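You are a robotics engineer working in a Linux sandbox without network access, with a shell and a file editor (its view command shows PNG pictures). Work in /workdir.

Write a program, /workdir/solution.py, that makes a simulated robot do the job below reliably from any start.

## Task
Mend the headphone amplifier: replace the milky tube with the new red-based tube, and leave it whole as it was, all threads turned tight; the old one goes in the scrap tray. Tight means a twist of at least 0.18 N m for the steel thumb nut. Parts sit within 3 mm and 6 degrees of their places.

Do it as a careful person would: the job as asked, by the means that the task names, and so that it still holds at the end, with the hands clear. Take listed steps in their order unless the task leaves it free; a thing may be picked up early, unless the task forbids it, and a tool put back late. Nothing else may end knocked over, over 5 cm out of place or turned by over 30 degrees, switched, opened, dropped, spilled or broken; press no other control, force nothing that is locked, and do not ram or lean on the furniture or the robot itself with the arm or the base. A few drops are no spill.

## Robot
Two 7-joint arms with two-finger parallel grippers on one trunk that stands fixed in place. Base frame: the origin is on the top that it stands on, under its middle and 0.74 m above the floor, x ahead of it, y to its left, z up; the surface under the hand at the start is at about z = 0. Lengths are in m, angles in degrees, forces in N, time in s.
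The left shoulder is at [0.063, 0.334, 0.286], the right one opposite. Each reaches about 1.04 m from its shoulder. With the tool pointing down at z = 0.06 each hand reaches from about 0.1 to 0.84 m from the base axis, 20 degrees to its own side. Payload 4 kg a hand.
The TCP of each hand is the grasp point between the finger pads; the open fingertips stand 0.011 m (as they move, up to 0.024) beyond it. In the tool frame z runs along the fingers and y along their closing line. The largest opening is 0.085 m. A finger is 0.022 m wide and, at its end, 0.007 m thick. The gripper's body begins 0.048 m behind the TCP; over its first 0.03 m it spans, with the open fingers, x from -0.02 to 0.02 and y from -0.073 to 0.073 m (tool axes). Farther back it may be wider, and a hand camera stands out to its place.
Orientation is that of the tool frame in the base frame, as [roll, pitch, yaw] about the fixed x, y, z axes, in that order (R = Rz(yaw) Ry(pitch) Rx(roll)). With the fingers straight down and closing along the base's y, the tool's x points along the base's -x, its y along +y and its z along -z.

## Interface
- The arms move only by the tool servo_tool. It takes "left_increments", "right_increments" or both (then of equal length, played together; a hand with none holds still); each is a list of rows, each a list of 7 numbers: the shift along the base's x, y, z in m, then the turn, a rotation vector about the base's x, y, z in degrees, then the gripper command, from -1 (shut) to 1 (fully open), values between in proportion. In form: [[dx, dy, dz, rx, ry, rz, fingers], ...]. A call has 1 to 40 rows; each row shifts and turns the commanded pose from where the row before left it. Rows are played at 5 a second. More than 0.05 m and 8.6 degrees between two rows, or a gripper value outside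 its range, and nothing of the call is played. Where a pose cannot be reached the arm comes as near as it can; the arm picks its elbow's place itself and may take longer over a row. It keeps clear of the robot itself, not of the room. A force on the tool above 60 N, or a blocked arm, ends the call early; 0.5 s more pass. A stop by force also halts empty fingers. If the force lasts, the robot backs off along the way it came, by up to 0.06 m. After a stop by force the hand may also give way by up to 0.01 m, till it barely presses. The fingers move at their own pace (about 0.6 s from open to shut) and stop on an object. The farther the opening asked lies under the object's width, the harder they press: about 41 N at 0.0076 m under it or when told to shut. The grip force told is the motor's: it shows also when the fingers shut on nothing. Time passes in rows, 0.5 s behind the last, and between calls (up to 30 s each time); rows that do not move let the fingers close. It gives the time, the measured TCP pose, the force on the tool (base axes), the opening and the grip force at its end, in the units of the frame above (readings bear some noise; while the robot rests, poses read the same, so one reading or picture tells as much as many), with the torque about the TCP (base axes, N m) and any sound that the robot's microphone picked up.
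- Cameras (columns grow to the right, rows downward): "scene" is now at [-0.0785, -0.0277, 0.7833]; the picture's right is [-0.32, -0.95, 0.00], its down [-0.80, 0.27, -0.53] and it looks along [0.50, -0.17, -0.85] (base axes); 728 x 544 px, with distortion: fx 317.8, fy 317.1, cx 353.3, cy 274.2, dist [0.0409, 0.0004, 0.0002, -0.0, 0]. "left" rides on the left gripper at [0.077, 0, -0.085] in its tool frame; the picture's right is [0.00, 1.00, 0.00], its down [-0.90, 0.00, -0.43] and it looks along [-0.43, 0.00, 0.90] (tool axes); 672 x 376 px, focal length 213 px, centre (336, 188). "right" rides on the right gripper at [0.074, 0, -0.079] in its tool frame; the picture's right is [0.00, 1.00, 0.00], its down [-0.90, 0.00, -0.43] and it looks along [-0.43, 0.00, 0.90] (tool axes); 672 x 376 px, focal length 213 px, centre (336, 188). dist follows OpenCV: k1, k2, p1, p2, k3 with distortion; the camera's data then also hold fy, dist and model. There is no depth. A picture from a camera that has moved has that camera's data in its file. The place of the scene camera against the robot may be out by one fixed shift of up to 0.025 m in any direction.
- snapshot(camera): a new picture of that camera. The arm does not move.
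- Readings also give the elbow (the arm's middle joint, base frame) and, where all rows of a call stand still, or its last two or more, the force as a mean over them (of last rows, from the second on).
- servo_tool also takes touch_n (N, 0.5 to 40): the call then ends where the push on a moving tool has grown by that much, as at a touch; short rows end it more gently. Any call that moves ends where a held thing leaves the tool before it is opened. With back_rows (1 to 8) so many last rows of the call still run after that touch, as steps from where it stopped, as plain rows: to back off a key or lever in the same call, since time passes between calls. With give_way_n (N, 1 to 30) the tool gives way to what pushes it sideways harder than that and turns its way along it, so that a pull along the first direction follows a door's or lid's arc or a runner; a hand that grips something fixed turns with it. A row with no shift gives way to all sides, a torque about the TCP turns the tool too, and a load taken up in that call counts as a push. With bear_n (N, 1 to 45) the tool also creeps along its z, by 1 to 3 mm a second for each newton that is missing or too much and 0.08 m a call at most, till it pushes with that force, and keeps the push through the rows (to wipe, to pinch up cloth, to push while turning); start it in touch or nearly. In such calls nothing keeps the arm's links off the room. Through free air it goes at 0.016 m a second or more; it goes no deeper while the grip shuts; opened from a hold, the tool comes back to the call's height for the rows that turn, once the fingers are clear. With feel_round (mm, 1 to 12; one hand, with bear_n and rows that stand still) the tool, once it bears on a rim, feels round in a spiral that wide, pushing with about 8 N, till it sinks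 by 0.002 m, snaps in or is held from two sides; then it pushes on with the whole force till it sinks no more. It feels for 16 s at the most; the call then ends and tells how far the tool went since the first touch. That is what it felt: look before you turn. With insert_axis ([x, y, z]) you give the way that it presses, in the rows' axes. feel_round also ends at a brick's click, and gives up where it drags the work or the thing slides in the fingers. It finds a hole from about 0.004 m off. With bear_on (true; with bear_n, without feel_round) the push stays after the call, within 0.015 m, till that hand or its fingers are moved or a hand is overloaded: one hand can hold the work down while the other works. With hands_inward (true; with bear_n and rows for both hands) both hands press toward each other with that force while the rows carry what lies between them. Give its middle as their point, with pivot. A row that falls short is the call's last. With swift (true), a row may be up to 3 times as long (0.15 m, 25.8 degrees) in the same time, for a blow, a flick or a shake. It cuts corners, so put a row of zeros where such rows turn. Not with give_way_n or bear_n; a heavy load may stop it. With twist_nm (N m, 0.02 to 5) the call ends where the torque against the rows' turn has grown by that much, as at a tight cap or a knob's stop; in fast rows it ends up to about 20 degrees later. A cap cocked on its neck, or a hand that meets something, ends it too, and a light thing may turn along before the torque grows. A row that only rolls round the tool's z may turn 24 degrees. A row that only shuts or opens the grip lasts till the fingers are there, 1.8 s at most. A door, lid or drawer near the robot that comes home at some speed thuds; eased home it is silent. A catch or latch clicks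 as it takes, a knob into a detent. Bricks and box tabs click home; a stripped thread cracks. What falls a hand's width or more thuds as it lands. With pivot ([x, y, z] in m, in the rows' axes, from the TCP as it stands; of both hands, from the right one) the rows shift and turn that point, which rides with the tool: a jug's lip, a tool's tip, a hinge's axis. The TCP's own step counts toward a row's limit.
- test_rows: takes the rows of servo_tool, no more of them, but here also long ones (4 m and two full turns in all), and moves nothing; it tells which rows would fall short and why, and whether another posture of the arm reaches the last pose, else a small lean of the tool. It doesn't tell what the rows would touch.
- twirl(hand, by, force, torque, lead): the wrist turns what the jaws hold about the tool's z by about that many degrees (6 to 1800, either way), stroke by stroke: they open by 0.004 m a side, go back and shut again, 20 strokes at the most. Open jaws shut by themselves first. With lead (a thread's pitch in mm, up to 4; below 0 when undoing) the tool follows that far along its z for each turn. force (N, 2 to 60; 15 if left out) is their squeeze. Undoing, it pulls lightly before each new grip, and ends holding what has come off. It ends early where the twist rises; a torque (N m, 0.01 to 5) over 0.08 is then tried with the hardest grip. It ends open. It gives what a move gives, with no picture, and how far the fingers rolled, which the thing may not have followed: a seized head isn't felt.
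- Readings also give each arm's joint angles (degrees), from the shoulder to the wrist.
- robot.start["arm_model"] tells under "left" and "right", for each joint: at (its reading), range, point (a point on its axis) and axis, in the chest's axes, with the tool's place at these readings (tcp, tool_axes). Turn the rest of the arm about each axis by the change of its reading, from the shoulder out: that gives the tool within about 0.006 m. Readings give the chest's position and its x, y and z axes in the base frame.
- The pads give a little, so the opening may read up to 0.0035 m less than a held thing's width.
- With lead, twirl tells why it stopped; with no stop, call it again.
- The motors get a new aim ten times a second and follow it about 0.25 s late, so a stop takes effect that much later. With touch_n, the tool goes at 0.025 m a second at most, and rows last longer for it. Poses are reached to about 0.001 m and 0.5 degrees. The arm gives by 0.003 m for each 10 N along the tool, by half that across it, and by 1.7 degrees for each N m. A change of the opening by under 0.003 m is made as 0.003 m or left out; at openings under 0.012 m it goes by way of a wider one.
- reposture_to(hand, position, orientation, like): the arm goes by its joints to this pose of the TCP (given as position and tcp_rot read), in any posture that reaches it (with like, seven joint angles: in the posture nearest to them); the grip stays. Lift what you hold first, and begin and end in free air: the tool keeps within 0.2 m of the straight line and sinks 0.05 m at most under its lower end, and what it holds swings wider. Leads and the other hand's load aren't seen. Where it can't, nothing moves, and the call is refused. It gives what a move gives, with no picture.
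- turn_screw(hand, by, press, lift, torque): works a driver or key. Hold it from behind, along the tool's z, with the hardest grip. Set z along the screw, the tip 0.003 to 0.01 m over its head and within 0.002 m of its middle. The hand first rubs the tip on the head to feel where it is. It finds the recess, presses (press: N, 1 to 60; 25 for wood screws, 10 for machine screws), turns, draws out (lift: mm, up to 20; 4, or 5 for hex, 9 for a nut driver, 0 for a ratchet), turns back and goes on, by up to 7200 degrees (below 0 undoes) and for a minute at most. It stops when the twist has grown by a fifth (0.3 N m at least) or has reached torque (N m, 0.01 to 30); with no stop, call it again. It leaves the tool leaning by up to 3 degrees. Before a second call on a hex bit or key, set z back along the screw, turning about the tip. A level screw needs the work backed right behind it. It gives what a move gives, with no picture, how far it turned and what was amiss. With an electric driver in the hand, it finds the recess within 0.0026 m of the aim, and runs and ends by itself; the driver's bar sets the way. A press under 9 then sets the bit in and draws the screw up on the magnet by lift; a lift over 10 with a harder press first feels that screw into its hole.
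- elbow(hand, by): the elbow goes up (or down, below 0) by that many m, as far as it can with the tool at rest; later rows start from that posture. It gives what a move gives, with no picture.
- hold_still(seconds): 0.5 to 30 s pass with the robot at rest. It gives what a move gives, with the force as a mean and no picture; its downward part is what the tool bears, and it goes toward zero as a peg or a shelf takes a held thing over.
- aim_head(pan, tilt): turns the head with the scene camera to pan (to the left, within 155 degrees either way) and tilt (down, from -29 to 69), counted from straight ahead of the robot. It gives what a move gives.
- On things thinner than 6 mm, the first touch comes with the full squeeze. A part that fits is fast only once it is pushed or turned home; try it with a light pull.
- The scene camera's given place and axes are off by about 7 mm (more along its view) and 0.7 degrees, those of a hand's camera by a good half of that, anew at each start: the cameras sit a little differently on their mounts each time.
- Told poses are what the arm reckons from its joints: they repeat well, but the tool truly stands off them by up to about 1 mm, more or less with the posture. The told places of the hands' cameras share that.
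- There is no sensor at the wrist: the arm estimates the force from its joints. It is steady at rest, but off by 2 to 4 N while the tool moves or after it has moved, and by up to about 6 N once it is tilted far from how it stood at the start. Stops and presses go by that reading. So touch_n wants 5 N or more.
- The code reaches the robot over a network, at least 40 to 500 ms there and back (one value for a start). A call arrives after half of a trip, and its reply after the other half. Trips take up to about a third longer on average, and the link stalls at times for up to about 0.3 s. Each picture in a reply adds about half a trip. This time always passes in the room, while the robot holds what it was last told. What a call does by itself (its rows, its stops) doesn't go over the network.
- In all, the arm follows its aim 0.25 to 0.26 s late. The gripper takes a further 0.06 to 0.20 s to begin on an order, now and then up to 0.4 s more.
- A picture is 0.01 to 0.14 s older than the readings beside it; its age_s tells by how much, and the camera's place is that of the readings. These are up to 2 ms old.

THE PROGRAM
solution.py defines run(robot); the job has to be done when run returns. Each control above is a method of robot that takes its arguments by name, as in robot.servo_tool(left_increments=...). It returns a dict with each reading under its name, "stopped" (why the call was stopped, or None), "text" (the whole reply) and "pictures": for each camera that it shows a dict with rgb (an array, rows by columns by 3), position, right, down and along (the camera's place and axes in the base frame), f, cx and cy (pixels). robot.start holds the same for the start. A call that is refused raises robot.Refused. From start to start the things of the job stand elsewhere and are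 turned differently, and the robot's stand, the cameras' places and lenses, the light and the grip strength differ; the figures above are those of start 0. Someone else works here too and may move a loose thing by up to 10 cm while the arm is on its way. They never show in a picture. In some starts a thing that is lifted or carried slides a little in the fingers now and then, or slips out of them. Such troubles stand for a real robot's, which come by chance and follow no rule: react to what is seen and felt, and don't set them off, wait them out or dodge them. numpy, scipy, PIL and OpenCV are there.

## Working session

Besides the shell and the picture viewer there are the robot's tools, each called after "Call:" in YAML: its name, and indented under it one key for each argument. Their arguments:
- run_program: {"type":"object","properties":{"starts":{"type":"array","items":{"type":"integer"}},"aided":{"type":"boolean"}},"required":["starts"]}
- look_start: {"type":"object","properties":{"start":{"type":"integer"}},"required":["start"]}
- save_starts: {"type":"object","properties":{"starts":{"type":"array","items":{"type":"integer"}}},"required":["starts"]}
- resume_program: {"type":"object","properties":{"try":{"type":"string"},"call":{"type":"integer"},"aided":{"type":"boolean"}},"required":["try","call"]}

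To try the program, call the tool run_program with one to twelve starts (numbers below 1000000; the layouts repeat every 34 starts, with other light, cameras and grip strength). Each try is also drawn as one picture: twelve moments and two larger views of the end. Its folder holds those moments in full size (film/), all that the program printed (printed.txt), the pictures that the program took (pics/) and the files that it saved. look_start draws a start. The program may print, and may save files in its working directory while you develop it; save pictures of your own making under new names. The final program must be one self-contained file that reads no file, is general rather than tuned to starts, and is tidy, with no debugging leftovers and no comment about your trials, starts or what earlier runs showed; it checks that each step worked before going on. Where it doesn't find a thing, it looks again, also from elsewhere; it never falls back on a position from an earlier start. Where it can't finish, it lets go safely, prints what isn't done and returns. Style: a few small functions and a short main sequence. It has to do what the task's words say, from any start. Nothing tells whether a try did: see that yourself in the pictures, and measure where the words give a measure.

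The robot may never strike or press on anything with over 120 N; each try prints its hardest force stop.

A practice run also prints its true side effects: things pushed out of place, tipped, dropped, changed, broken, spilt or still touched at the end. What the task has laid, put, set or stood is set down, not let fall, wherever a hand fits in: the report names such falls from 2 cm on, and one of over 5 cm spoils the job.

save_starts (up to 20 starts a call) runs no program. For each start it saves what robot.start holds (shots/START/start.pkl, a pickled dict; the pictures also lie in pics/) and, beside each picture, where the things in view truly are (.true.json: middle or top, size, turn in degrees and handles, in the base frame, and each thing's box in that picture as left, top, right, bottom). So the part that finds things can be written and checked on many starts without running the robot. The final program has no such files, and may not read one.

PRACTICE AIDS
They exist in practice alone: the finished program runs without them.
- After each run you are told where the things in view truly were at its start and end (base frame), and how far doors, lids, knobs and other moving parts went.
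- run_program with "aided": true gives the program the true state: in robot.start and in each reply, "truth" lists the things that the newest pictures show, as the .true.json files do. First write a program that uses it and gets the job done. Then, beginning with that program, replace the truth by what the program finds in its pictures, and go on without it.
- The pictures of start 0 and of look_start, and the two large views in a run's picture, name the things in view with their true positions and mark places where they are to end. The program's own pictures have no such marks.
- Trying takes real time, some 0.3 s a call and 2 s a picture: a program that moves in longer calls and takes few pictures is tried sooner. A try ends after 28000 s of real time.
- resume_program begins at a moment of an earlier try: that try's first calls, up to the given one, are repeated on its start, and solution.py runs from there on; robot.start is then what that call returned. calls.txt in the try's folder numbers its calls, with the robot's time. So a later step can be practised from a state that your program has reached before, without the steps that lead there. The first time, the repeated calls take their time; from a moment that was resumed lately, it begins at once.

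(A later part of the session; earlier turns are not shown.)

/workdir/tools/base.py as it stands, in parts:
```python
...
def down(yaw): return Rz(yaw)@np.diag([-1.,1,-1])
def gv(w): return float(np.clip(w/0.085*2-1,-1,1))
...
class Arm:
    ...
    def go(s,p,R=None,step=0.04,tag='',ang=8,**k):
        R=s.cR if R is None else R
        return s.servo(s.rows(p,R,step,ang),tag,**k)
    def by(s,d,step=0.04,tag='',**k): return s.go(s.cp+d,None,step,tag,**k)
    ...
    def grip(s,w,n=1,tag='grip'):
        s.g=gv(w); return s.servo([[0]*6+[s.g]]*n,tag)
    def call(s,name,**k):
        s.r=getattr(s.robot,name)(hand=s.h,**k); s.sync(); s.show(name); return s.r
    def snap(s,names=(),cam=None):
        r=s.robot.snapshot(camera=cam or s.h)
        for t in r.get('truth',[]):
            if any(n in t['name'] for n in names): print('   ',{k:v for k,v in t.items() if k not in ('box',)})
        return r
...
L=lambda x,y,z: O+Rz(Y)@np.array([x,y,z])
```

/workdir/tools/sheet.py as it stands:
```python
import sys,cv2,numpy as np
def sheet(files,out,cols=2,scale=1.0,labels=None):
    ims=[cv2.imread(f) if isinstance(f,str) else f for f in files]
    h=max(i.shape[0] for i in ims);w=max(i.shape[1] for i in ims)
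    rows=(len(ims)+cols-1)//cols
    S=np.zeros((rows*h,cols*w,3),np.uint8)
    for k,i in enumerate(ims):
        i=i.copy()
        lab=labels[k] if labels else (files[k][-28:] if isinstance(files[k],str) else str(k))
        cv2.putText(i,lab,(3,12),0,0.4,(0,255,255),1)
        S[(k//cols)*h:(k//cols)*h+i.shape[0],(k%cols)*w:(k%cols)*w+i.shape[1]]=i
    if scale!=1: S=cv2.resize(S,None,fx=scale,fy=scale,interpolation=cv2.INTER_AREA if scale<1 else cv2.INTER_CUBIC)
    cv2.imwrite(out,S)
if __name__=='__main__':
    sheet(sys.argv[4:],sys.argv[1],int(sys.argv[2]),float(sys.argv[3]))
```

```bash
cd /workdir; f=$(ls -d runs/* | tail -1)/printed.txt; sed "s/'size': [^]]*], //" $f | head -12;  sed "s/'size': [^]]*], //" $f | sed -n 48,100p
```

```text
 t 2.0 p [0.3135, -0.0786, 0.2195] [179.9, 0.1, -179.9] e [-1.1 -0.5 -0.5] F [0.3, 1.4, -0.3] T [-0.25, -0.07, 0.12] w 0.0404 0.0 q7 119.9 
 t 3.1 p [0.3143, -0.0788, 0.176] [179.9, -0.1, 180.0] e [-0.3 -0.7 -1. ] F [-0.1, 1.0, -0.9] T [-0.17, 0.06, 0.07] w 0.0404 0.2 q7 119.7 
    {'name': 'steel thumb nut', 'centre': [0.416, -0.18, 0.158], 'yaw': 135.0, 'tilt': 0, 'foot_top_z': [0.151, 0.166]}
    {'name': 'steel thumb nut', 'centre': [0.315, -0.078, 0.158], 'yaw': 135.0, 'tilt': 0, 'foot_top_z': [0.151, 0.166]}
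grip t 4.7 p [0.3142, -0.0787, 0.1767] [-180.0, 0.0, -179.9] e [-0.4 -0.6 -0.3] F [-0.3, 1.4, -0.7] T [-0.24, 0.03, 0.04] w 0.0252 31.3 q7 119.7 
turn t 8.8 p [0.3146, -0.0784, 0.1771] [179.9, 0.0, 0.0] e [ 0.  -0.3 -0.4] F [0.6, 0.6, -0.9] T [-0.18, 0.03, 0.05] w 0.0252 31.9 q7 -16.9 
grip t 10.6 p [0.3146, -0.0785, 0.1779] [179.9, 0.0, 0.0] e [ 0.  -0.4  0.4] F [-0.1, 1.1, -0.2] T [-0.29, 0.02, 0.01] w 0.0404 0.0 q7 -16.9 
turn t 13.7 p [0.3149, -0.0785, 0.1776] [-179.9, -0.1, 179.7] e [ 0.3 -0.4  0.1] F [-1.6, 0.8, 0.6] T [-0.18, -0.24, -0.03] w 0.0404 0.2 q7 87.1 
grip t 15.0 p [0.3144, -0.0788, 0.1774] [-179.9, -0.1, 179.7] e [-0.2 -0.7 -0.1] F [-1.9, 1.0, 0.5] T [-0.18, -0.33, -0.05] w 0.0252 31.5 q7 87.0 
turn t 17.9 p [0.314, -0.0785, 0.1778] [179.8, 0.1, 0.4] e [-0.6 -0.4 -0.2] F [2.7, 3.6, -3.3] T [-0.19, 0.2, -0.1] w 0.0252 32.3 q7 -17.0 
grip t 19.8 p [0.3139, -0.0786, 0.1779] [179.8, 0.1, 0.6] e [-0.7 -0.5 -0.1] F [-1.0, 0.7, -0.4] T [-0.14, -0.09, -0.04] w 0.0404 0.0 q7 -17.3 
turn t 23.5 p [0.3134, -0.0792, 0.1778] [180.0, 0.1, 179.9] e [-1.2 -1.1 -0.2] F [0.0, 1.0, -0.2] T [-0.15, 0.05, -0.06] w 0.0404 0.1 q7 86.6 
turn t 106.5 p [0.3147, -0.0791, 0.1855] [-179.8, 0.1, 180.0] e [ 0.1 -1.   3. ] F [0.1, 0.2, -1.5] T [-0.04, -0.07, -0.04] w 0.0404 0.0 q7 87.7 
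grip t 107.7 p [0.3144, -0.0791, 0.1855] [-179.8, 0.1, 180.0] e [-0.2 -1.   3. ] F [0.4, 0.6, -1.0] T [-0.07, -0.06, -0.04] w 0.0252 19.5 q7 87.6 
turn t 110.5 p [0.3127, -0.0788, 0.1858] [179.9, 0.3, -0.2] e [-1.9 -0.7  2.8] F [-1.8, 1.2, -4.2] T [-0.2, 0.03, -0.02] w 0.0252 19.8 q7 -16.7 
grip t 112.1 p [0.3128, -0.0789, 0.186] [179.9, 0.3, -0.2] e [-1.8 -0.8  3. ] F [0.0, 0.4, -0.1] T [-0.04, -0.08, -0.02] w 0.0404 0.1 q7 -16.8 
turn t 115.1 p [0.315, -0.0785, 0.1861] [-180.0, 0.1, 179.9] e [ 0.4 -0.4  3.1] F [0.0, 1.3, 0.1] T [-0.23, -0.03, 0.04] w 0.0404 0.0 q7 87.9 
grip t 116.2 p [0.3148, -0.0791, 0.186] [-179.9, 0.2, 180.0] e [ 0.2 -1.   3. ] F [1.5, -0.1, 0.1] T [-0.27, -0.11, 0.01] w 0.0252 20.1 q7 87.7 
turn t 119.1 p [0.314, -0.0795, 0.1879] [179.8, 0.0, 0.1] e [-0.6 -1.4  4.4] F [-1.6, 0.6, 6.4] T [-0.07, -0.2, -0.02] w 0.0252 19.3 q7 -17.0 
pull t 120.0 p [0.3143, -0.0787, 0.1897] [180.0, 0.0, 0.1] e [-0.3 -0.6  3.7] F [-0.6, 0.4, -1.2] T [-0.18, -0.12, -0.08] w 0.0252 19.1 q7 -17.2 
[([0.416, -0.18, 0.158], 135.0), ([0.316, -0.078, 0.168], -45.0)]
back t 121.2 p [0.3145, -0.0785, 0.1878] [180.0, 0.0, 0.0] e [-0.1 -0.4  4.3] F [-0.6, 1.7, 0.8] T [-0.32, -0.05, -0.08] w 0.0252 19.8 q7 -17.1 
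grip t 122.3 p [0.3143, -0.0785, 0.1868] [180.0, 0.0, 0.0] e [-0.3 -0.4  3.3] F [-1.4, 1.2, -1.0] T [-0.29, -0.3, -0.09] w 0.0404 0.0 q7 -17.1 
turn t 125.2 p [0.3147, -0.0786, 0.1878] [-179.9, 0.0, 179.8] e [ 0.1 -0.5  4.3] F [-1.0, 0.4, 1.4] T [-0.16, -0.14, -0.03] w 0.0404 0.1 q7 88.2 
grip t 126.7 p [0.3149, -0.0785, 0.1872] [-179.9, -0.2, 179.8] e [ 0.3 -0.4  3.7] F [0.2, 1.2, -0.2] T [-0.21, 0.02, 0.01] w 0.0252 19.5 q7 88.3 
turn t 129.8 p [0.3137, -0.0802, 0.1889] [179.9, 0.0, -0.2] e [-0.9 -2.1  4.9] F [-2.2, 0.1, 2.3] T [-0.3, -0.16, 0.02] w 0.0252 19.2 q7 -17.1 
pull t 130.7 p [0.315, -0.0783, 0.1897] [-180.0, 0.0, -0.2] e [ 0.4 -0.2  3.2] F [0.1, 0.2, 0.3] T [-0.17, -0.06, 0.02] w 0.0252 19.2 q7 -17.0 
[([0.416, -0.18, 0.158], 135.0), ([0.316, -0.078, 0.167], 135.0)]
strokes 14
 t 132.2 p [0.3147, -0.0785, 0.2204] [180.0, -0.1, -0.3] e [ 0.1 -0.4  3.9] F [-0.9, 0.2, -0.5] T [-0.15, -0.16, -0.12] w 0.0252 19.4 q7 -19.0 
    {'name': 'steel thumb nut', 'centre': [0.416, -0.18, 0.158], 'yaw': 135.0, 'tilt': 0, 'foot_top_z': [0.151, 0.166]}
    {'name': 'steel thumb nut', 'centre': [0.316, -0.078, 0.198], 'yaw': 135.0, 'tilt': 0, 'foot_top_z': [0.19, 0.206]}
 t 135.6 p [0.2376, -0.2288, 0.2141] [180.0, 0.1, -89.8] e [-0.6 -0.8  4.1] F [-0.7, 2.1, -0.8] T [-0.25, 0.08, 0.03] w 0.0252 19.5 q7 40.1 
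 t 137.5 p [0.2377, -0.2281, 0.049] [179.9, 0.0, -89.7] e [-0.5 -0.1  4. ] F [0.0, 1.1, -1.7] T [-0.21, -0.06, -0.01] w 0.0252 19.8 q7 47.0 
 t 139.0 p [0.2373, -0.2282, 0.0397] [179.9, 0.0, -89.7] e [-0.9 -0.2 14.7] F [-0.1, 0.7, -0.8] T [-0.2, -0.09, 0.08] w 0.0252 19.3 q7 47.1 ["stopped in row 1 (left hand): the force on the tool changed by as much as was asked; the commanded pose now lies on the row's line, as far along as the tool got"]
grip t 140.1 p [0.2374, -0.2283, 0.0397] [180.0, 0.0, -90.2] e [ 0.1 -0.1  0. ] F [0.2, 0.7, -0.8] T [-0.24, 0.02, 0.04] w 0.0456 0.1 q7 47.5 
    {'name': 'steel thumb nut', 'centre': [0.416, -0.18, 0.158], 'yaw': 135.0, 'tilt': 0, 'foot_top_z': [0.151, 0.166]}
    {'name': 'steel thumb nut', 'centre': [0.238, -0.229, 0.018], 'yaw': 45.0, 'tilt': 0, 'foot_top_z': [0.01, 0.025]}
 t 141.5 p [0.2382, -0.2283, 0.0898] [180.0, -0.1, -90.2] e [ 0.9 -0.1  0.1] F [-0.4, 0.2, -0.7] T [-0.14, -0.19, -0.13] w 0.0456 0.0 q7 45.2 
 t 143.4 p [0.2383, -0.2273, 0.2307] [180.0, -0.1, -90.2] e [0.1 0.7 0.7] F [-1.4, 1.0, -0.1] T [-0.24, -0.18, -0.15] w 0.0456 0.1 q7 40.2 
 t 146.5 p [0.4161, -0.1806, 0.221] [-179.8, -0.1, 179.6] e [-0.3 -0.7  1. ] F [-0.2, 1.9, -0.3] T [-0.41, -0.25, -0.14] w 0.0404 0.0 q7 138.0 
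 t 147.6 p [0.4162, -0.1801, 0.178] [-179.8, -0.1, 179.8] e [-0.2 -0.2  1. ] F [-0.8, 1.1, 0.0] T [-0.26, -0.17, -0.15] w 0.0404 0.1 q7 138.8 
    {'name': 'steel thumb nut', 'centre': [0.416, -0.18, 0.158], 'yaw': 135.0, 'tilt': 0, 'foot_top_z': [0.151, 0.166]}
    {'name': 'steel thumb nut', 'centre': [0.238, -0.229, 0.018], 'yaw': 45.0, 'tilt': 0, 'foot_top_z': [0.01, 0.025]}
grip t 149.2 p [0.4162, -0.1803, 0.1779] [-179.8, 0.0, 179.8] e [-0.2 -0.4  0.9] F [-0.5, 0.4, 0.3] T [-0.19, -0.12, -0.14] w 0.0252 32.2 q7 138.7 
turn t 152.9 p [0.4159, -0.1803, 0.1783] [-180.0, 0.1, -0.4] e [-0.5 -0.4  0.8] F [0.4, 0.4, 0.2] T [-0.11, 0.19, -0.04] w 0.0252 31.8 q7 -28.0 
grip t 154.2 p [0.4159, -0.1803, 0.1782] [-180.0, 0.1, -0.4] e [-0.5 -0.4  0.7] F [0.4, 0.7, 0.2] T [-0.08, 0.15, -0.06] w 0.0404 0.0 q7 -28.0 
turn t 157.3 p [0.4167, -0.18, 0.1783] [-179.7, 0.2, 179.6] e [ 0.3 -0.1  0.8] F [-0.1, 0.4, -0.4] T [-0.12, -0.12, -0.06] w 0.0404 0.1 q7 99.3 
grip t 158.6 p [0.4165, -0.1804, 0.1785] [-179.8, -0.1, 179.6] e [ 0.1 -0.5  1. ] F [0.2, 0.0, -0.6] T [-0.1, -0.15, -0.04] w 0.0252 32.0 q7 99.6 
turn t 161.6 p [0.4156, -0.1802, 0.1788] [180.0, 0.1, -0.1] e [-0.8 -0.3  0.8] F [1.5, 1.7, -3.5] T [-0.37, 0.07, 0.11] w 0.0252 31.7 q7 -28.3 
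grip t 162.9 p [0.4157, -0.18, 0.1797] [180.0, 0.1, -0.2] e [-0.7 -0.1  1.7] F [0.4, 0.4, -0.5] T [-0.26, -0.03, 0.07] w 0.0404 0.1 q7 -28.3 
turn t 166.1 p [0.4163, -0.1803, 0.1791] [-179.9, -0.2, 179.7] e [-0.1 -0.4  1.1] F [-1.3, 0.7, 0.0] T [-0.19, -0.36, 0.04] w 0.0404 0.1 q7 99.7 
grip t 167.4 p [0.4163, -0.1803, 0.1789] [-179.9, -0.2, 179.7] e [-0.1 -0.4  0.9] F [-1.3, 0.5, -0.1] T [-0.17, -0.37, 0.06] w 0.0252 19.2 q7 99.6 
turn t 170.4 p [0.4157, -0.1799, 0.179] [-180.0, 0.2, -0.3] e [-0.7  0.   0.5] F [2.4, 2.4, -2.0] T [-0.37, 0.1, -0.09] w 0.0252 19.0 q7 -28.1 
grip t 171.5 p [0.4157, -0.1803, 0.1804] [-180.0, 0.2, -0.4] e [-0.7 -0.4  1.9] F [-0.9, 0.5, -1.1] T [-0.2, -0.22, -0.11] w 0.0404 0.2 q7 -28.1 
turn t 174.7 p [0.4163, -0.1798, 0.1796] [-179.8, 0.2, 179.4] e [-0.1  0.1  1.1] F [-0.6, 0.7, -0.5] T [-0.19, -0.15, 0.0] w 0.0404 0.1 q7 99.5 
grip t 176.2 p [0.416, -0.1803, 0.1797] [-179.8, 0.2, 179.5] e [-0.4 -0.4  1.2] F [-0.7, 0.9, -0.6] T [-0.26, -0.14, -0.01] w 0.0252 19.6 q7 99.4 
turn t 179.3 p [0.416, -0.1802, 0.1799] [180.0, 0.1, -0.3] e [-0.4 -0.3  0.9] F [1.6, 2.1, -1.7] T [-0.11, -0.02, 0.01] w 0.0252 20.1 q7 -28.2 
grip t 180.4 p [0.4159, -0.1802, 0.1813] [180.0, 0.1, -0.2] e [-0.5 -0.3  2.3] F [-0.1, 1.6, -0.5] T [-0.22, -0.16, -0.01] w 0.0404 0.1 q7 -28.4 
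turn t 183.5 p [0.4164, -0.1798, 0.1808] [-179.9, 0.0, 179.8] e [-0.   0.1  1.8] F [0.2, -0.6, 0.1] T [-0.06, 0.02, -0.08] w 0.0404 0.0 q7 99.4 
grip t 184.6 p [0.416, -0.1804, 0.1806] [-179.9, 0.1, 179.6] e [-0.4 -0.5  1.6] F [0.3, 0.4, -1.0] T [-0.16, 0.08, -0.06] w 0.0252 19.6 q7 99.6 
turn t 187.6 p [0.416, -0.1803, 0.1808] [-179.9, 0.1, -0.2] e [-0.4 -0.4  1.3] F [1.8, 2.6, -1.5] T [-0.39, 0.01, -0.06] w 0.0252 19.2 q7 -28.4 
grip t 188.7 p [0.4159, -0.1805, 0.1821] [180.0, 0.1, -0.2] e [-0.5 -0.6  2.6] F [-0.3, 1.2, 0.7] T [-0.26, -0.09, -0.12] w 0.0404 0.1 q7 -28.5 
turn t 191.9 p [0.4165, -0.18, 0.1815] [-179.8, 0.2, 179.6] e [ 0.1 -0.1  2. ] F [-0.2, 1.3, 0.1] T [-0.22, 0.03, -0.03] w 0.0404 0.2 q7 99.3 
grip t 193.2 p [0.4164, -0.1804, 0.1817] [-179.9, -0.1, 179.7] e [-0.  -0.5  2.2] F [-0.5, 0.9, -0.2] T [-0.22, 0.04, 0.01] w 0.0252 19.5 q7 99.6 
```

```bash
cd /workdir; cat tools/base.py > solution.py; cat >> solution.py <<'E'
def run(robot):
    a=Arm(robot,'left',g=gv(0.075))
    N=['cage','bar','shield','tube','amplifier']
    a.go(L(0,0,0.21),down(-45)); a.snap()
    a.go(L(0,0,0.145))
    a.snap()
    a.grip(0.048)
    a.snap()
    a.by([0,0,0.02],step=0.005)
    a.by([0,0,0.10],step=0.02)
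    a.call('hold_still',seconds=1) if 0 else None
    a.snap(['cage'])
    a.go(L(-0.2,0.14,0.265))
    a.go(L(-0.2,0.14,0.11))
    a.go(L(-0.2,0.14,0.09),touch_n=6)
    a.grip(0.075)
    a.by([0,0,0.15])
    r=a.snap()
    for t in r['truth']: print(t)
    a.g=1
    a.go(L(0,0,0.22),down(45)); a.snap()
    a.go(L(0,0,0.185),down(45)); a.snap()
    a.go(L(0.072,0,0.185),down(45)); a.snap()
    a.go(L(0.0,0,0.185),down(-45)); a.snap()
    a.go(L(-0.05,0,0.185),down(-45)); a.snap()
    a.go(L(0,0,0.22),down(45))
    a.go(L(0,0,0.22),down(135))
    a.go(L(0,0,0.2),down(225)); a.snap()
    a.go(L(0,-0.06,0.17),down(225)); a.snap()
    a.go(L(0,-0.07,0.12),down(225)); a.snap()
    a.go(L(0,-0.07,0.22),down(225))
    a.go(L(0,0,0.22),down(135))
    a.go(L(0,0,0.22),down(45))
E
```

```text
(no output)
```

Call:
resume_program:
  try: "runs/007_start0"
  call: 141
  aided: true

```text
start 0: the program ran to its end; ended at 325 s after 36 calls; force stops 0; side effects: none; picture: runs/008_start0/film.png
truly, at the start (base frame, m): tube shield middle [0.366, -0.129, 0.097], turned 135.0 degrees; tube cage middle [0.366, -0.129, 0.105], turned 135.0 degrees; output tube middle [0.395, -0.159, 0.096], turned 135.0 degrees; output tube middle [0.336, -0.1, 0.096], turned 135.0 degrees; red-based tube middle [0.315, 0.068, 0.014], turned -23.0 degrees; steel thumb nut middle [0.416, -0.18, 0.158], turned 135.0 degrees; steel thumb nut middle [0.315, -0.078, 0.158], turned 135.0 degrees; scrap top [0.525, -0.278, 0.014], turned 135.0 degrees; headphone amplifier middle [0.343, -0.152, 0.085], turned 135.0 degrees; blue tape carton middle [0.279, -0.583, 0.009], turned 132.0 degrees; scrap tray middle [0.525, -0.278, 0.023], turned 135.0 degrees; red tape carton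 middle [0.389, -0.7, 0.009], turned 139.0 degrees; black project board middle [0.311, -0.184, 0.011], turned 135.0 degrees
truly, at the end (base frame, m): tube shield middle [0.365, -0.129, 0.097], turned 135.0 degrees; retainer bar middle [0.365, -0.129, 0.142], turned 135.0 degrees; tube cage middle [0.305, -0.4, 0.036], turned -170.0 degrees; output tube middle [0.395, -0.159, 0.096], turned 135.0 degrees; output tube middle [0.335, -0.1, 0.096], turned 135.0 degrees; red-based tube middle [0.315, 0.068, 0.014], turned -23.0 degrees; steel thumb nut middle [0.281, -0.27, 0.018], turned -135.0 degrees; steel thumb nut middle [0.237, -0.229, 0.018], turned 45.0 degrees; scrap top [0.525, -0.278, 0.014], turned 135.0 degrees; headphone amplifier middle [0.343, -0.152, 0.085], turned 135.0 degrees; black project board middle [0.311, -0.184, 0.011], turned 135.0 degrees; scrap tray middle [0.525, -0.278, 0.023], turned 135.0 degrees; blue tape carton middle [0.279, -0.583, 0.009], turned 132.0 degrees; red tape carton middle [0.389, -0.7, 0.009], turned 139.0 degrees
0.085], 'size': [0.22, 0.15, 0.149], 'yaw': 135.0, 'tilt': 0, 'foot_top_z': [0.01, 0.159]}
{'name': 'scrap tray', 'centre': [0.525, -0.278, 0.023], 'size': [0.13, 0.1, 0.025], 'yaw': 135.0, 'tilt': 0, 'foot_top_z': [0.01, 0.035]}
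{'name': 'black project board', 'centre': [0.311, -0.184, 0.011], 'size': [0.58, 0.27, 0.022], 'yaw': 135.0, 'tilt': 0, 'foot_top_z': [0.0, 0.022]}
{'name': 'blue tape carton', 'centre': [0.279, -0.583, 0.009], 'size': [0.135, 0.135, 0.018], 'yaw': 132.0, 'tilt': 0, 'foot_top_z': [0.0, 0.018]}
{'name': 'red tape carton', 'centre': [0.389, -0.7, 0.009], 'size': [0.135, 0.135, 0.018], 'yaw': 139.0, 'tilt': 0, 'foot_top_z': [0.0, 0.018]}
 t 296.7 p [0.3655, -0.1294, 0.2205] [-179.9, 0.0, -135.3] e [-0.  -0.4  0.5] F [0.0, 1.4, 0.6] T [-0.26, -0.06, -0.01] w 0.0852 0.0 q7 81.0 
 t 297.9 p [0.3653, -0.1289, 0.1852] [-179.9, 0.0, -135.5] e [-0.2  0.1  0.2] F [0.2, 1.2, -0.3] T [-0.24, -0.09, -0.08] w 0.0852 0.1 q7 81.0 
 t 299.3 p [0.3139, -0.0783, 0.1852] [-179.9, 0.0, -135.4] e [-0.7 -0.2  0.2] F [-0.5, 1.0, -0.3] T [-0.23, -0.29, -0.08] w 0.0852 0.0 q7 78.8 
 t 302.7 p [0.3649, -0.1287, 0.1852] [180.0, 0.0, 134.7] e [-0.6  0.3  0.2] F [0.8, 1.1, -0.6] T [-0.25, -0.01, -0.09] w 0.0852 0.0 q7 159.9 
 t 304.1 p [0.4, -0.1641, 0.1843] [-180.0, -0.2, 134.8] e [-0.9  0.3 -0.7] F [-0.3, 1.7, -0.7] T [-0.39, -0.11, 0.05] w 0.0852 0.1 q7 161.8 
 t 307.6 p [0.3654, -0.1291, 0.2196] [179.8, -0.1, -135.3] e [-0.1 -0.1 -0.4] F [0.1, 0.9, 0.5] T [-0.17, 0.03, -0.04] w 0.0852 0.1 q7 80.2 
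 t 310.7 p [0.3657, -0.1292, 0.2201] [-179.9, 0.2, -45.2] e [ 0.2 -0.2  0.1] F [0.7, 1.4, -0.2] T [-0.23, 0.04, -0.14] w 0.0852 0.0 q7 0.1 
 t 313.9 p [0.366, -0.1293, 0.1997] [179.8, 0.2, 44.8] e [ 0.5 -0.3 -0.3] F [-0.4, 1.1, 0.2] T [-0.19, -0.12, -0.06] w 0.0852 0.1 q7 -79.4 
 t 315.4 p [0.4077, -0.0864, 0.169] [179.8, 0.2, 44.8] e [-0.2  0.2 -1. ] F [0.5, 0.7, -0.5] T [-0.31, 0.01, 0.1] w 0.0852 0.2 q7 -71.2 
 t 316.8 p [0.4148, -0.0798, 0.1193] [179.8, 0.2, 44.8] e [-0.2 -0.3 -0.7] F [0.4, 1.5, -0.1] T [-0.22, 0.05, 0.05] w 0.0852 0.1 q7 -68.3 
 t 318.4 p [0.4147, -0.0799, 0.2204] [179.6, 0.1, 44.8] e [-0.3 -0.4  0.4] F [-0.2, -0.1, -1.1] T [-0.05, 0.0, -0.07] w 0.0852 0.0 q7 -72.2 
 t 321.5 p [0.3657, -0.129, 0.2196] [179.8, 0.1, -45.2] e [ 0.2  0.  -0.4] F [-1.9, 0.1, 0.5] T [-0.07, -0.27, 0.05] w 0.0852 0.0 q7 -0.2 
 t 324.6 p [0.3653, -0.1289, 0.2191] [-179.9, 0.2, -135.4] e [-0.2  0.1 -0.9] F [-0.1, 0.9, 0.4] T [-0.08, 0.04, -0.08] w 0.0852 0.1 q7 80.6
```

```bash
cd /workdir; head -28 runs/008_start0/printed.txt; ls runs/008_start0/pics | grep png | tail -14;  python3 tools/sheet.py view/a.png 2 1.2 $(ls runs/008_start0/pics/*_left.png | tail -13 | sed -n '3,5p;7,13p')
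```

```text
 t 276.1 p [0.366, -0.1292, 0.2102] [-179.9, 0.1, 135.1] e [ 0.5 -0.2  0.2] F [-0.7, 0.6, -0.1] T [-0.22, -0.05, 0.08] w 0.0756 0.1 q7 175.5 
 t 277.5 p [0.3657, -0.1296, 0.1457] [-179.9, 0.1, 135.3] e [ 0.2 -0.6  0.7] F [0.1, 0.1, 0.0] T [-0.25, -0.22, -0.1] w 0.0756 0.1 q7 169.9 
grip t 279.5 p [0.3656, -0.1293, 0.1457] [-180.0, 0.2, 135.3] e [ 0.1 -0.3  0.7] F [-0.3, 0.8, -0.1] T [-0.47, -0.4, -0.14] w 0.056 40.5 q7 169.8 
 t 281.3 p [0.3664, -0.1292, 0.1655] [-179.9, 0.2, 135.3] e [ 0.9 -0.2  0.5] F [0.3, 0.2, -2.1] T [-0.17, -0.01, -0.07] w 0.056 40.4 q7 167.7 
 t 283.0 p [0.3655, -0.1286, 0.2657] [-179.9, 0.1, 135.3] e [-0.   0.4  0.7] F [0.4, 1.6, -1.9] T [-0.46, 0.05, -0.06] w 0.056 40.4 q7 167.2 
    {'name': 'tube cage', 'centre': [0.365, -0.128, 0.225], 'size': [0.178, 0.056, 0.092], 'yaw': 135.0, 'tilt': 0, 'foot_top_z': [0.179, 0.271]}
 t 285.3 p [0.3892, -0.2627, 0.2645] [-179.9, 0.3, 135.3] e [-18.7 106.7  -0.5] F [0.5, 0.4, -1.2] T [-0.14, 0.06, 0.11] w 0.056 40.5 q7 163.8 ['left hand out of reach, approached as far as the arm can: row 4 (row 4: joint 4 at its end (1 is at the shoulder); short by 0.004 m and 0.0 degrees)']
 t 286.8 p [0.3899, -0.269, 0.2551] [-179.9, 0.6, 135.3] e [-18.  100.4 145.1] F [-1.5, 1.9, -1.9] T [-0.37, -0.18, -0.07] w 0.056 39.8 q7 163.7 ['left hand out of reach, approached as far as the arm can: row 1 (row 1: joint 4 at its end (1 is at the shoulder); short by 0.026 m and 0.0 degrees)']
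 t 290.4 p [0.3913, -0.2816, 0.2288] [-179.8, 1.0, 135.3] e [-16.6  87.8 138.8] F [0.5, 2.5, -1.4] T [-0.35, 0.06, 0.06] w 0.056 40.5 q7 163.0 ['left hand out of reach, approached as far as the arm can: row 1 (row 1: joint 4 at its end (1 is at the shoulder); short by 0.01 m and 0.0 degrees)']
grip t 291.6 p [0.3914, -0.2816, 0.2291] [-179.8, 1.0, 135.3] e [0.1 0.  0.3] F [-0.1, 2.8, 0.4] T [-0.4, 0.0, 0.04] w 0.0752 0.0 q7 163.0 
 t 293.1 p [0.3904, -0.2801, 0.2366] [-179.7, 1.2, 135.3] e [  -0.9    1.5 -142.2] F [-0.5, 1.1, -0.4] T [-0.21, -0.11, -0.04] w 0.0752 0.1 q7 163.1 ['left hand out of reach, approached as far as the arm can: row 1 (row 1: joint 4 at its end (1 is at the shoulder); short by 0.03 m and 0.0 degrees)']
{'name': 'tube shield', 'centre': [0.365, -0.129, 0.097], 'size': [0.038, 0.038, 0.076], 'yaw': 135.0, 'tilt': 0, 'foot_top_z': [0.059, 0.135]}
{'name': 'retainer bar', 'centre': [0.365, -0.129, 0.142], 'size': [0.162, 0.018, 0.008], 'yaw': 135.0, 'tilt': 0, 'foot_top_z': [0.138, 0.146]}
{'name': 'tube cage', 'centre': [0.305, -0.4, 0.036], 'size': [0.178, 0.056, 0.092], 'yaw': -170.0, 'tilt': 93, 'foot_top_z': [0.0, 0.072]}
{'name': 'output tube', 'centre': [0.395, -0.159, 0.096], 'size': [0.029, 0.029, 0.071], 'yaw': 135.0, 'tilt': 0, 'foot_top_z': [0.06, 0.131]}
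{'name': 'output tube', 'centre': [0.335, -0.1, 0.096], 'size': [0.029, 0.029, 0.071], 'yaw': 135.0, 'tilt': 0, 'foot_top_z': [0.06, 0.131]}
{'name': 'red-based tube', 'centre': [0.315, 0.068, 0.014], 'size': [0.029, 0.029, 0.071], 'yaw': -23.0, 'tilt': 92, 'foot_top_z': [-0.004, 0.032]}
{'name': 'steel thumb nut', 'centre': [0.281, -0.27, 0.018], 'size': [0.026, 0.026, 0.015], 'yaw': -135.0, 'tilt': 0, 'foot_top_z': [0.01, 0.025]}
{'name': 'steel thumb nut', 'centre': [0.237, -0.229, 0.018], 'size': [0.026, 0.026, 0.015], 'yaw': 45.0, 'tilt': 0, 'foot_top_z': [0.01, 0.025]}
{'name': 'scrap', 'top': [0.525, -0.278, 0.014], 'size': [0.124, 0.094], 'yaw': 135.0}
{'name': 'headphone amplifier', 'centre': [0.343, -0.152, 0.085], 'size': [0.22, 0.15, 0.149], 'yaw': 135.0, 'tilt': 0, 'foot_top_z': [0.01, 0.159]}
{'name': 'scrap tray', 'centre': [0.525, -0.278, 0.023], 'size': [0.13, 0.1, 0.025], 'yaw': 135.0, 'tilt': 0, 'foot_top_z': [0.01, 0.035]}
{'name': 'black project board', 'centre': [0.311, -0.184, 0.011], 'size': [0.58, 0.27, 0.022], 'yaw': 135.0, 'tilt': 0, 'foot_top_z': [0.0, 0.022]}
{'name': 'blue tape carton', 'centre': [0.279, -0.583, 0.009], 'size': [0.135, 0.135, 0.018], 'yaw': 132.0, 'tilt': 0, 'foot_top_z': [0.0, 0.018]}
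{'name': 'red tape carton', 'centre': [0.389, -0.7, 0.009], 'size': [0.135, 0.135, 0.018], 'yaw': 139.0, 'tilt': 0, 'foot_top_z': [0.0, 0.018]}
 t 296.7 p [0.3655, -0.1294, 0.2205] [-179.9, 0.0, -135.3] e [-0.  -0.4  0.5] F [0.0, 1.4, 0.6] T [-0.26, -0.06, -0.01] w 0.0852 0.0 q7 81.0 
 t 297.9 p [0.3653, -0.1289, 0.1852] [-179.9, 0.0, -135.5] e [-0.2  0.1  0.2] F [0.2, 1.2, -0.3] T [-0.24, -0.09, -0.08] w 0.0852 0.1 q7 81.0 
 t 299.3 p [0.3139, -0.0783, 0.1852] [-179.9, 0.0, -135.4] e [-0.7 -0.2  0.2] F [-0.5, 1.0, -0.3] T [-0.23, -0.29, -0.08] w 0.0852 0.0 q7 78.8 
174_left.png
176_left.png
178_left.png
180_left.png
183_left.png
190_left.png
192_left.png
194_left.png
196_left.png
199_left.png
201_left.png
205_left.png
207_left.png
209_left.png
```

View /workdir/view/a.png

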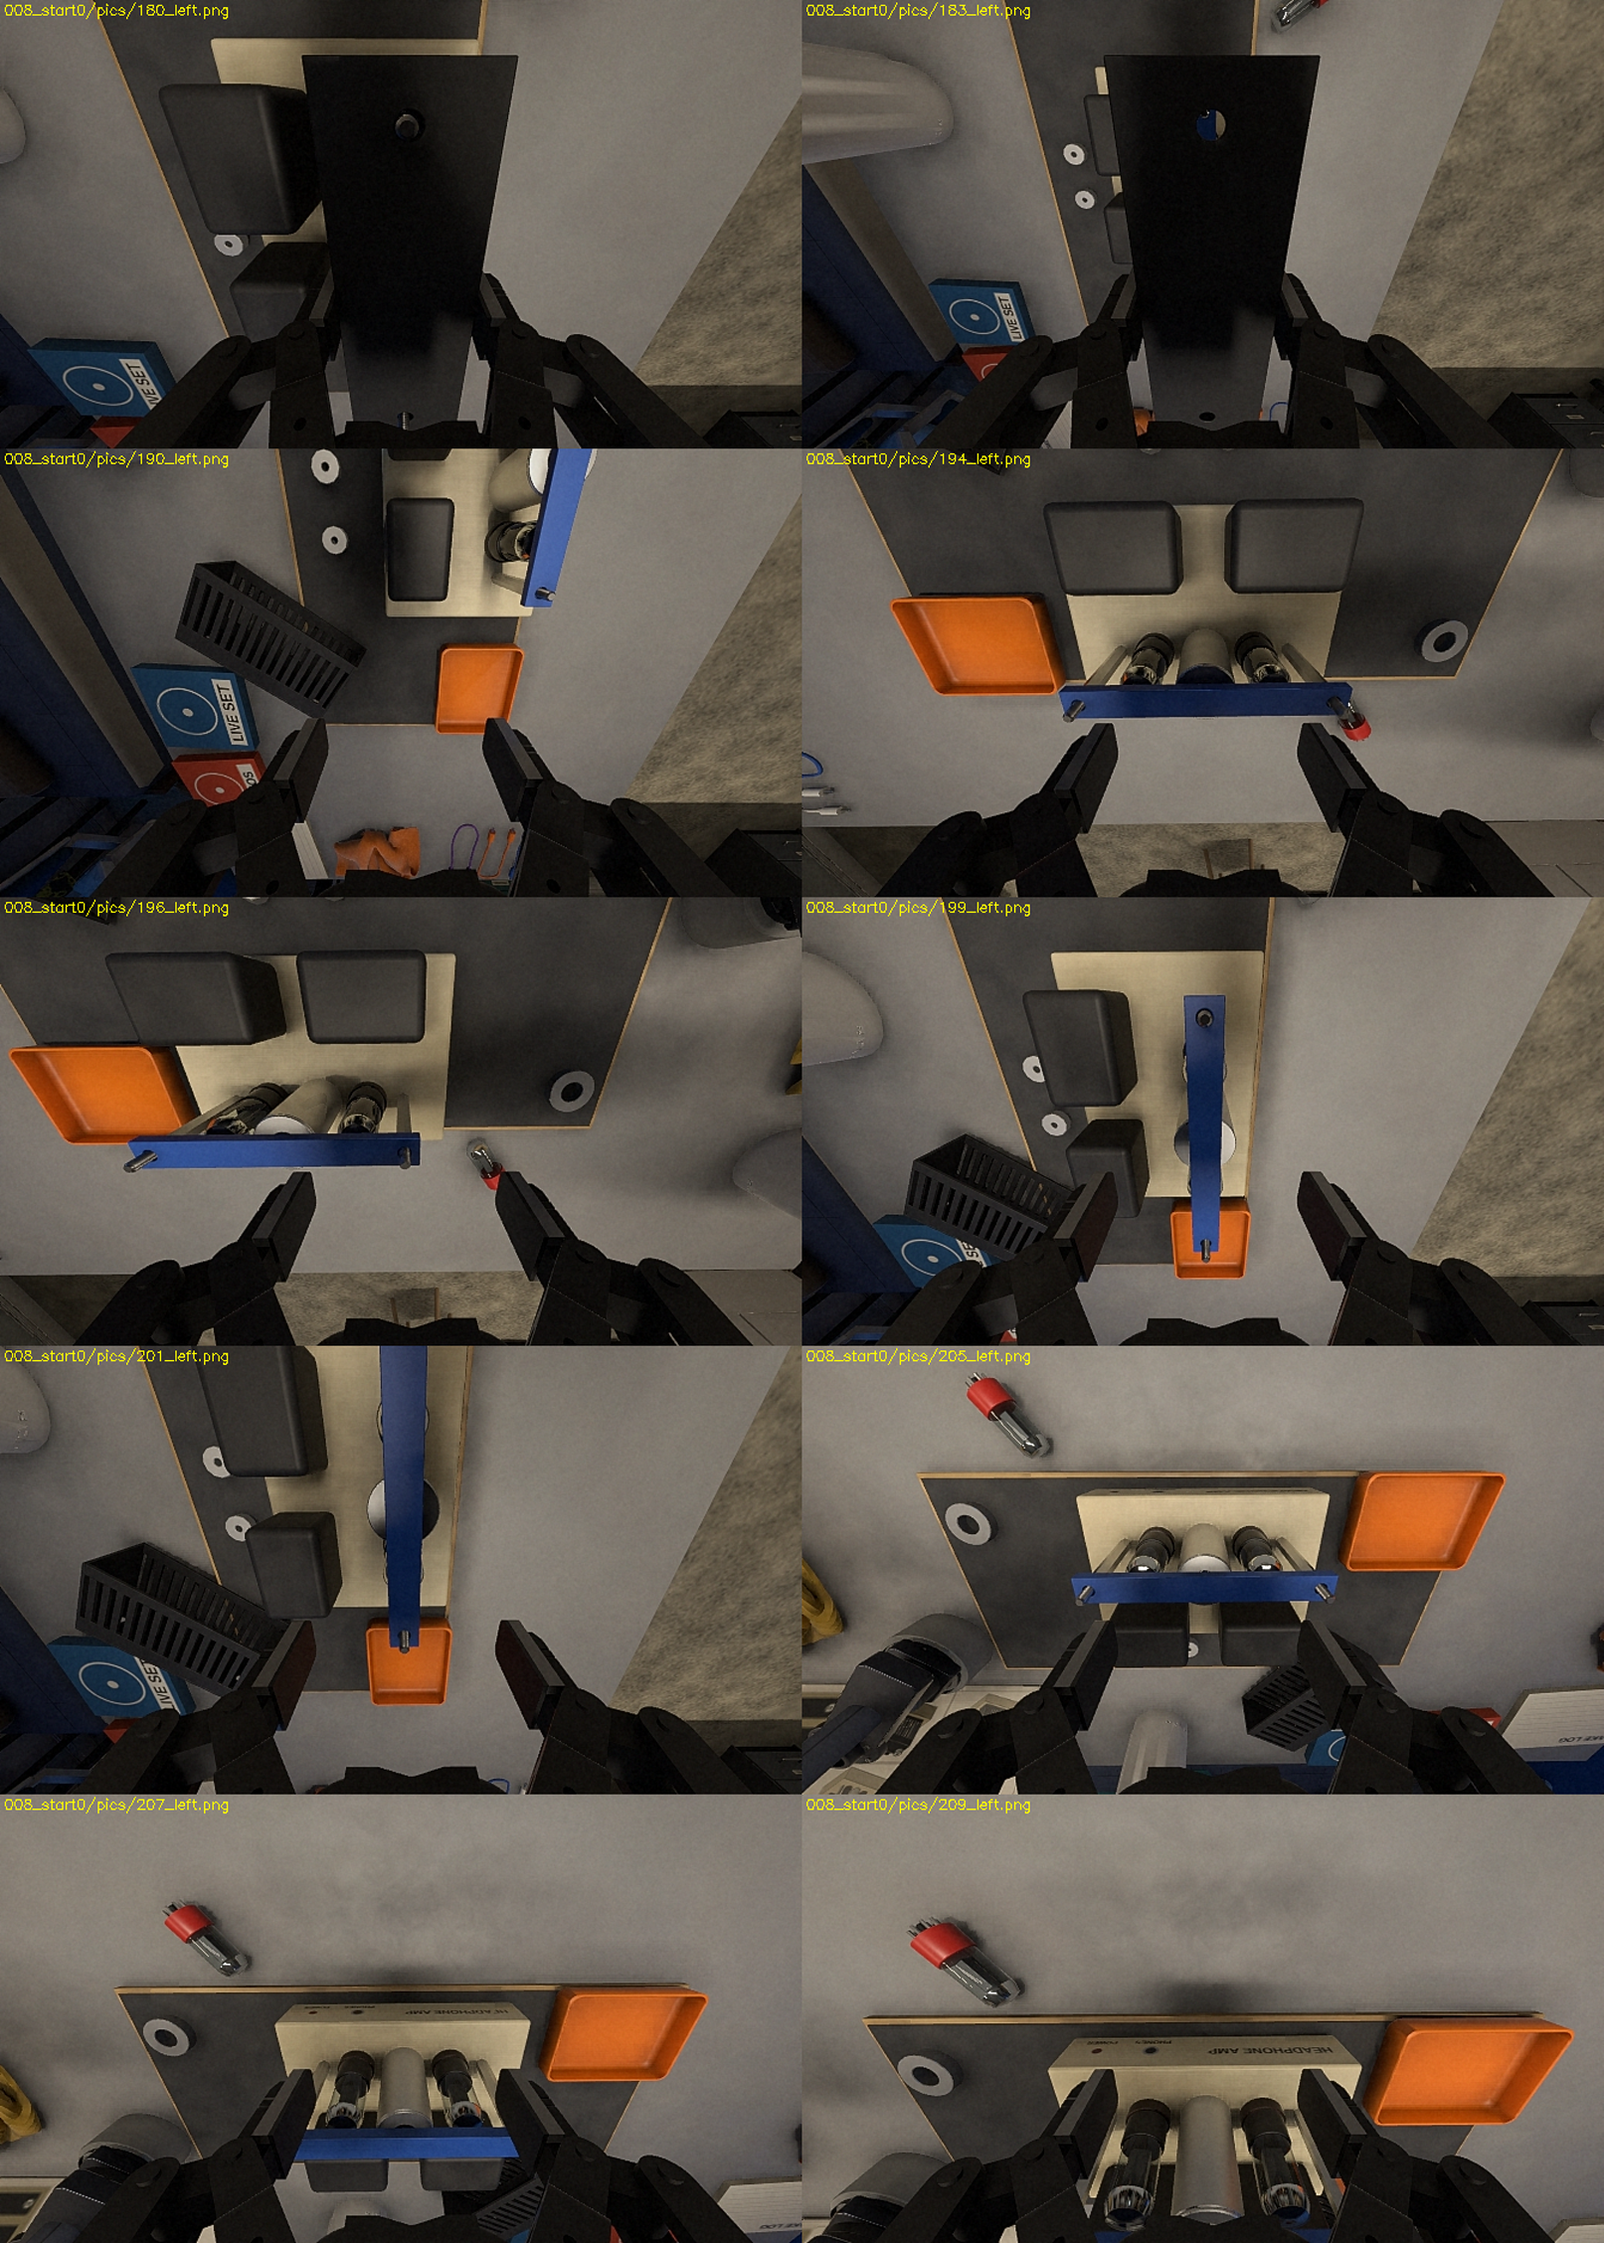

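```bash
cd /workdir; tail -2 runs/008_start0/calls.txt; cat tools/base.py > solution.py; cat >> solution.py <<'E'
def run(robot):
    a=Arm(robot,'left',g=gv(0.035))
    a.go(L(0,0,0.2),down(135))
    a.go(L(0,0,0.1615)); a.snap()
    a.grip(0.012); a.snap(['bar'])
    a.by([0,0,0.03],step=0.008); a.snap(['bar'])
    a.go(L(-0.05,-0.22,0.2)); a.go(L(-0.05,-0.22,0.035)); a.go(L(-0.05,-0.22,0.015),touch_n=6); a.grip(0.04); a.by([0,0,0.04]); a.snap(['bar'])
    a.g=gv(0.055); a.by([0,0,0.15])
    a.go(L(0,0,0.19)); a.snap()
    a.go(L(0,0,0.13)); a.snap()
    a.grip(0.034); a.snap(['shield'])
    a.by([0,0,0.004],step=0.001); a.by([0,0,0.004],step=0.001); a.by([0,0,0.09],step=0.015); a.snap(['shield','milky'])
    a.go(L(-0.05,-0.14,0.23)); a.go(L(-0.05,-0.14,0.08)); a.go(L(-0.05,-0.14,0.06),touch_n=6); a.grip(0.055); a.by([0,0,0.04]); a.snap(['shield'])
    a.g=gv(0.045); a.by([0,0,0.1])
    a.go(L(0,0,0.17)); a.snap()
    a.go(L(0,0,0.17),down(225)); a.snap()
    a.go(L(0,0,0.17),down(135));
    a.go(L(0,0,0.122)); a.snap()
    a.grip(0.018); a.snap(['milky'])
    for k in range(8): a.by([0,0,0.002],step=0.001)
    a.snap(['milky','amplifier'])
    a.by([0,0,0.07],step=0.015); a.snap(['milky'])
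    a.go(L(-0.218,-0.008,0.21))
    a.go(L(-0.218,-0.008,0.09)); a.go(L(-0.218,-0.008,0.06),touch_n=6);  a.snap(['milky']); a.grip(0.05); a.by([0,0,0.06]); a.snap(['milky'])
    a.by([0,0,0.08]); a.g=1
    a.go(L(0,0,0.2),down(225))
    a.go(L(0,0.04,0.16)); a.snap()
    a.go(L(0,0,0.12)); a.snap()
    a.go(L(0,0,0.2))
E
```

```text
176 321.5 s servo_tool
177 324.6 s servo_tool
```

Call:
resume_program:
  try: "runs/008_start0"
  call: 175
  aided: true

```text
start 0: the program ran to its end; ended at 397 s after 65 calls; force stops 0; side effects: ta worn was dropped, not set down; picture: runs/009_start0/film.png
truly, at the start (base frame, m): tube shield middle [0.366, -0.129, 0.097], turned 135.0 degrees; tube cage middle [0.366, -0.129, 0.105], turned 135.0 degrees; output tube middle [0.395, -0.159, 0.096], turned 135.0 degrees; output tube middle [0.336, -0.1, 0.096], turned 135.0 degrees; red-based tube middle [0.315, 0.068, 0.014], turned -23.0 degrees; steel thumb nut middle [0.416, -0.18, 0.158], turned 135.0 degrees; steel thumb nut middle [0.315, -0.078, 0.158], turned 135.0 degrees; scrap top [0.525, -0.278, 0.014], turned 135.0 degrees; headphone amplifier middle [0.343, -0.152, 0.085], turned 135.0 degrees; blue tape carton middle [0.279, -0.583, 0.009], turned 132.0 degrees; scrap tray middle [0.525, -0.278, 0.023], turned 135.0 degrees; red tape carton middle [0.389, -0.7, 0.009], turned 139.0 degrees; black project board middle [0.311, -0.184, 0.011], turned 135.0 degrees
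truly, at the end (base frame, m): tube shield middle [0.5, -0.064, 0.038], turned 135.0 degrees; retainer bar middle [0.557, -0.009, 0.004], turned 135.0 degrees; tube cage middle [0.305, -0.4, 0.036], turned -170.0 degrees; output tube middle [0.398, -0.154, 0.098], turned 136.0 degrees; output tube middle [0.341, -0.097, 0.098], turned 136.0 degrees; red-based tube middle [0.315, 0.068, 0.014], turned -23.0 degrees; steel thumb nut middle [0.281, -0.27, 0.018], turned -135.0 degrees; steel thumb nut middle [0.238, -0.229, 0.018], turned 45.0 degrees; milky tube middle [0.503, -0.269, 0.028], turned -129.0 degrees; scrap top [0.525, -0.277, 0.014], turned 135.0 degrees; headphone amplifier middle [0.343, -0.152, 0.085], turned 135.0 degrees; black project board middle [0.311, -0.184, 0.011], turned 135.0 degrees; scrap tray middle [0.525, -0.277, 0.023], turned 135.0 degrees; blue tape carton middle [0.279, -0.583, 0.009], turned 132.0 degrees; red tape carton middle [0.389, -0.7, 0.009], turned 139.0 degrees
, 0.218]}
 t 380.4 p [0.4759, -0.2313, 0.2093] [-179.8, -0.3, -44.8] e [-49.4  46.2  -0.7] F [0.0, 1.8, -0.8] T [-0.41, -0.02, -0.05] w 0.0256 31.8 q7 -8.1 ['left hand out of reach, approached as far as the arm can: row 5 (row 5: joint 4 at its end (1 is at the shoulder); short by 0.031 m and 0.0 degrees)']
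 t 382.6 p [0.4828, -0.2371, 0.1885] [-179.9, -0.7, -44.8] e [-42.5  40.4  98.5] F [0.2, 1.9, 0.7] T [-0.28, -0.05, -0.02] w 0.0256 31.9 q7 -8.1 ['left hand out of reach, approached as far as the arm can: row 1 (row 1: joint 4 at its end (1 is at the shoulder); short by 0.012 m and 0.0 degrees)']
 t 384.2 p [0.4878, -0.2429, 0.1665] [179.8, -0.9, -44.8] e [-37.5  34.6 106.5] F [-0.4, 1.2, -0.4] T [-0.35, -0.09, 0.07] w 0.0256 32.4 q7 -7.8 ['left hand out of reach, approached as far as the arm can: row 1 (row 1: joint 4 at its end (1 is at the shoulder); short by 0.012 m and 0.0 degrees)']
    {'name': 'milky tube', 'centre': [0.484, -0.239, 0.143], 'size': [0.029, 0.029, 0.071], 'yaw': 126.0, 'tilt': 44, 'foot_top_z': [0.106, 0.18]}
grip t 385.8 p [0.4879, -0.2428, 0.1668] [179.8, -1.0, -44.8] e [0.1 0.1 0.3] F [-0.4, 1.2, 0.0] T [-0.35, -0.08, 0.07] w 0.0504 0.1 q7 -7.8 
 t 387.5 p [0.4879, -0.2415, 0.1778] [179.8, -1.3, -44.8] e [  0.1   1.4 -48.7] F [-1.6, 1.7, -1.0] T [-0.35, -0.28, -0.13] w 0.0504 0.2 q7 -8.0 ['left hand out of reach, approached as far as the arm can: row 1 (row 1: joint 4 at its end (1 is at the shoulder); short by 0.019 m and 0.0 degrees)']
    {'name': 'milky tube', 'centre': [0.503, -0.269, 0.028], 'size': [0.029, 0.029, 0.071], 'yaw': -129.0, 'tilt': 92, 'foot_top_z': [0.009, 0.047]}
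 t 389.9 p [0.4857, -0.2399, 0.195] [179.9, -1.7, -44.8] e [ -2.2   1.6 -62.8] F [0.3, 1.5, 1.2] T [-0.21, 0.09, -0.14] w 0.0504 0.2 q7 -7.8 ['left hand out of reach, approached as far as the arm can: row 1 (row 1: joint 4 at its end (1 is at the shoulder); short by 0.01 m and 0.0 degrees)']
 t 393.2 p [0.366, -0.1293, 0.2002] [179.5, 0.1, 45.0] e [ 0.5 -0.3  0.2] F [-0.2, 1.2, 1.0] T [-0.21, -0.06, -0.05] w 0.0852 0.1 q7 -75.1 
 t 394.3 p [0.3374, -0.1572, 0.1596] [179.8, -0.1, 44.8] e [ 0.2  0.1 -0.4] F [-0.2, 1.7, 0.7] T [-0.28, -0.06, -0.1] w 0.0852 0.2 q7 -77.6 
 t 395.7 p [0.3612, -0.1374, 0.1407] [180.0, 0.5, 44.4] e [-4.3 -8.4 20.7] F [-10.4, -5.9, 34.3] T [0.65, 0.18, -0.01] w 0.0876 6.7 q7 -72.8 
 t 397.3 p [0.3658, -0.1293, 0.1996] [179.9, -0.1, 44.8] e [ 0.3 -0.3 -0.4] F [-0.5, 0.1, -0.1] T [-0.19, -0.13, -0.09] w 0.0852 0.1 q7 -74.7
```

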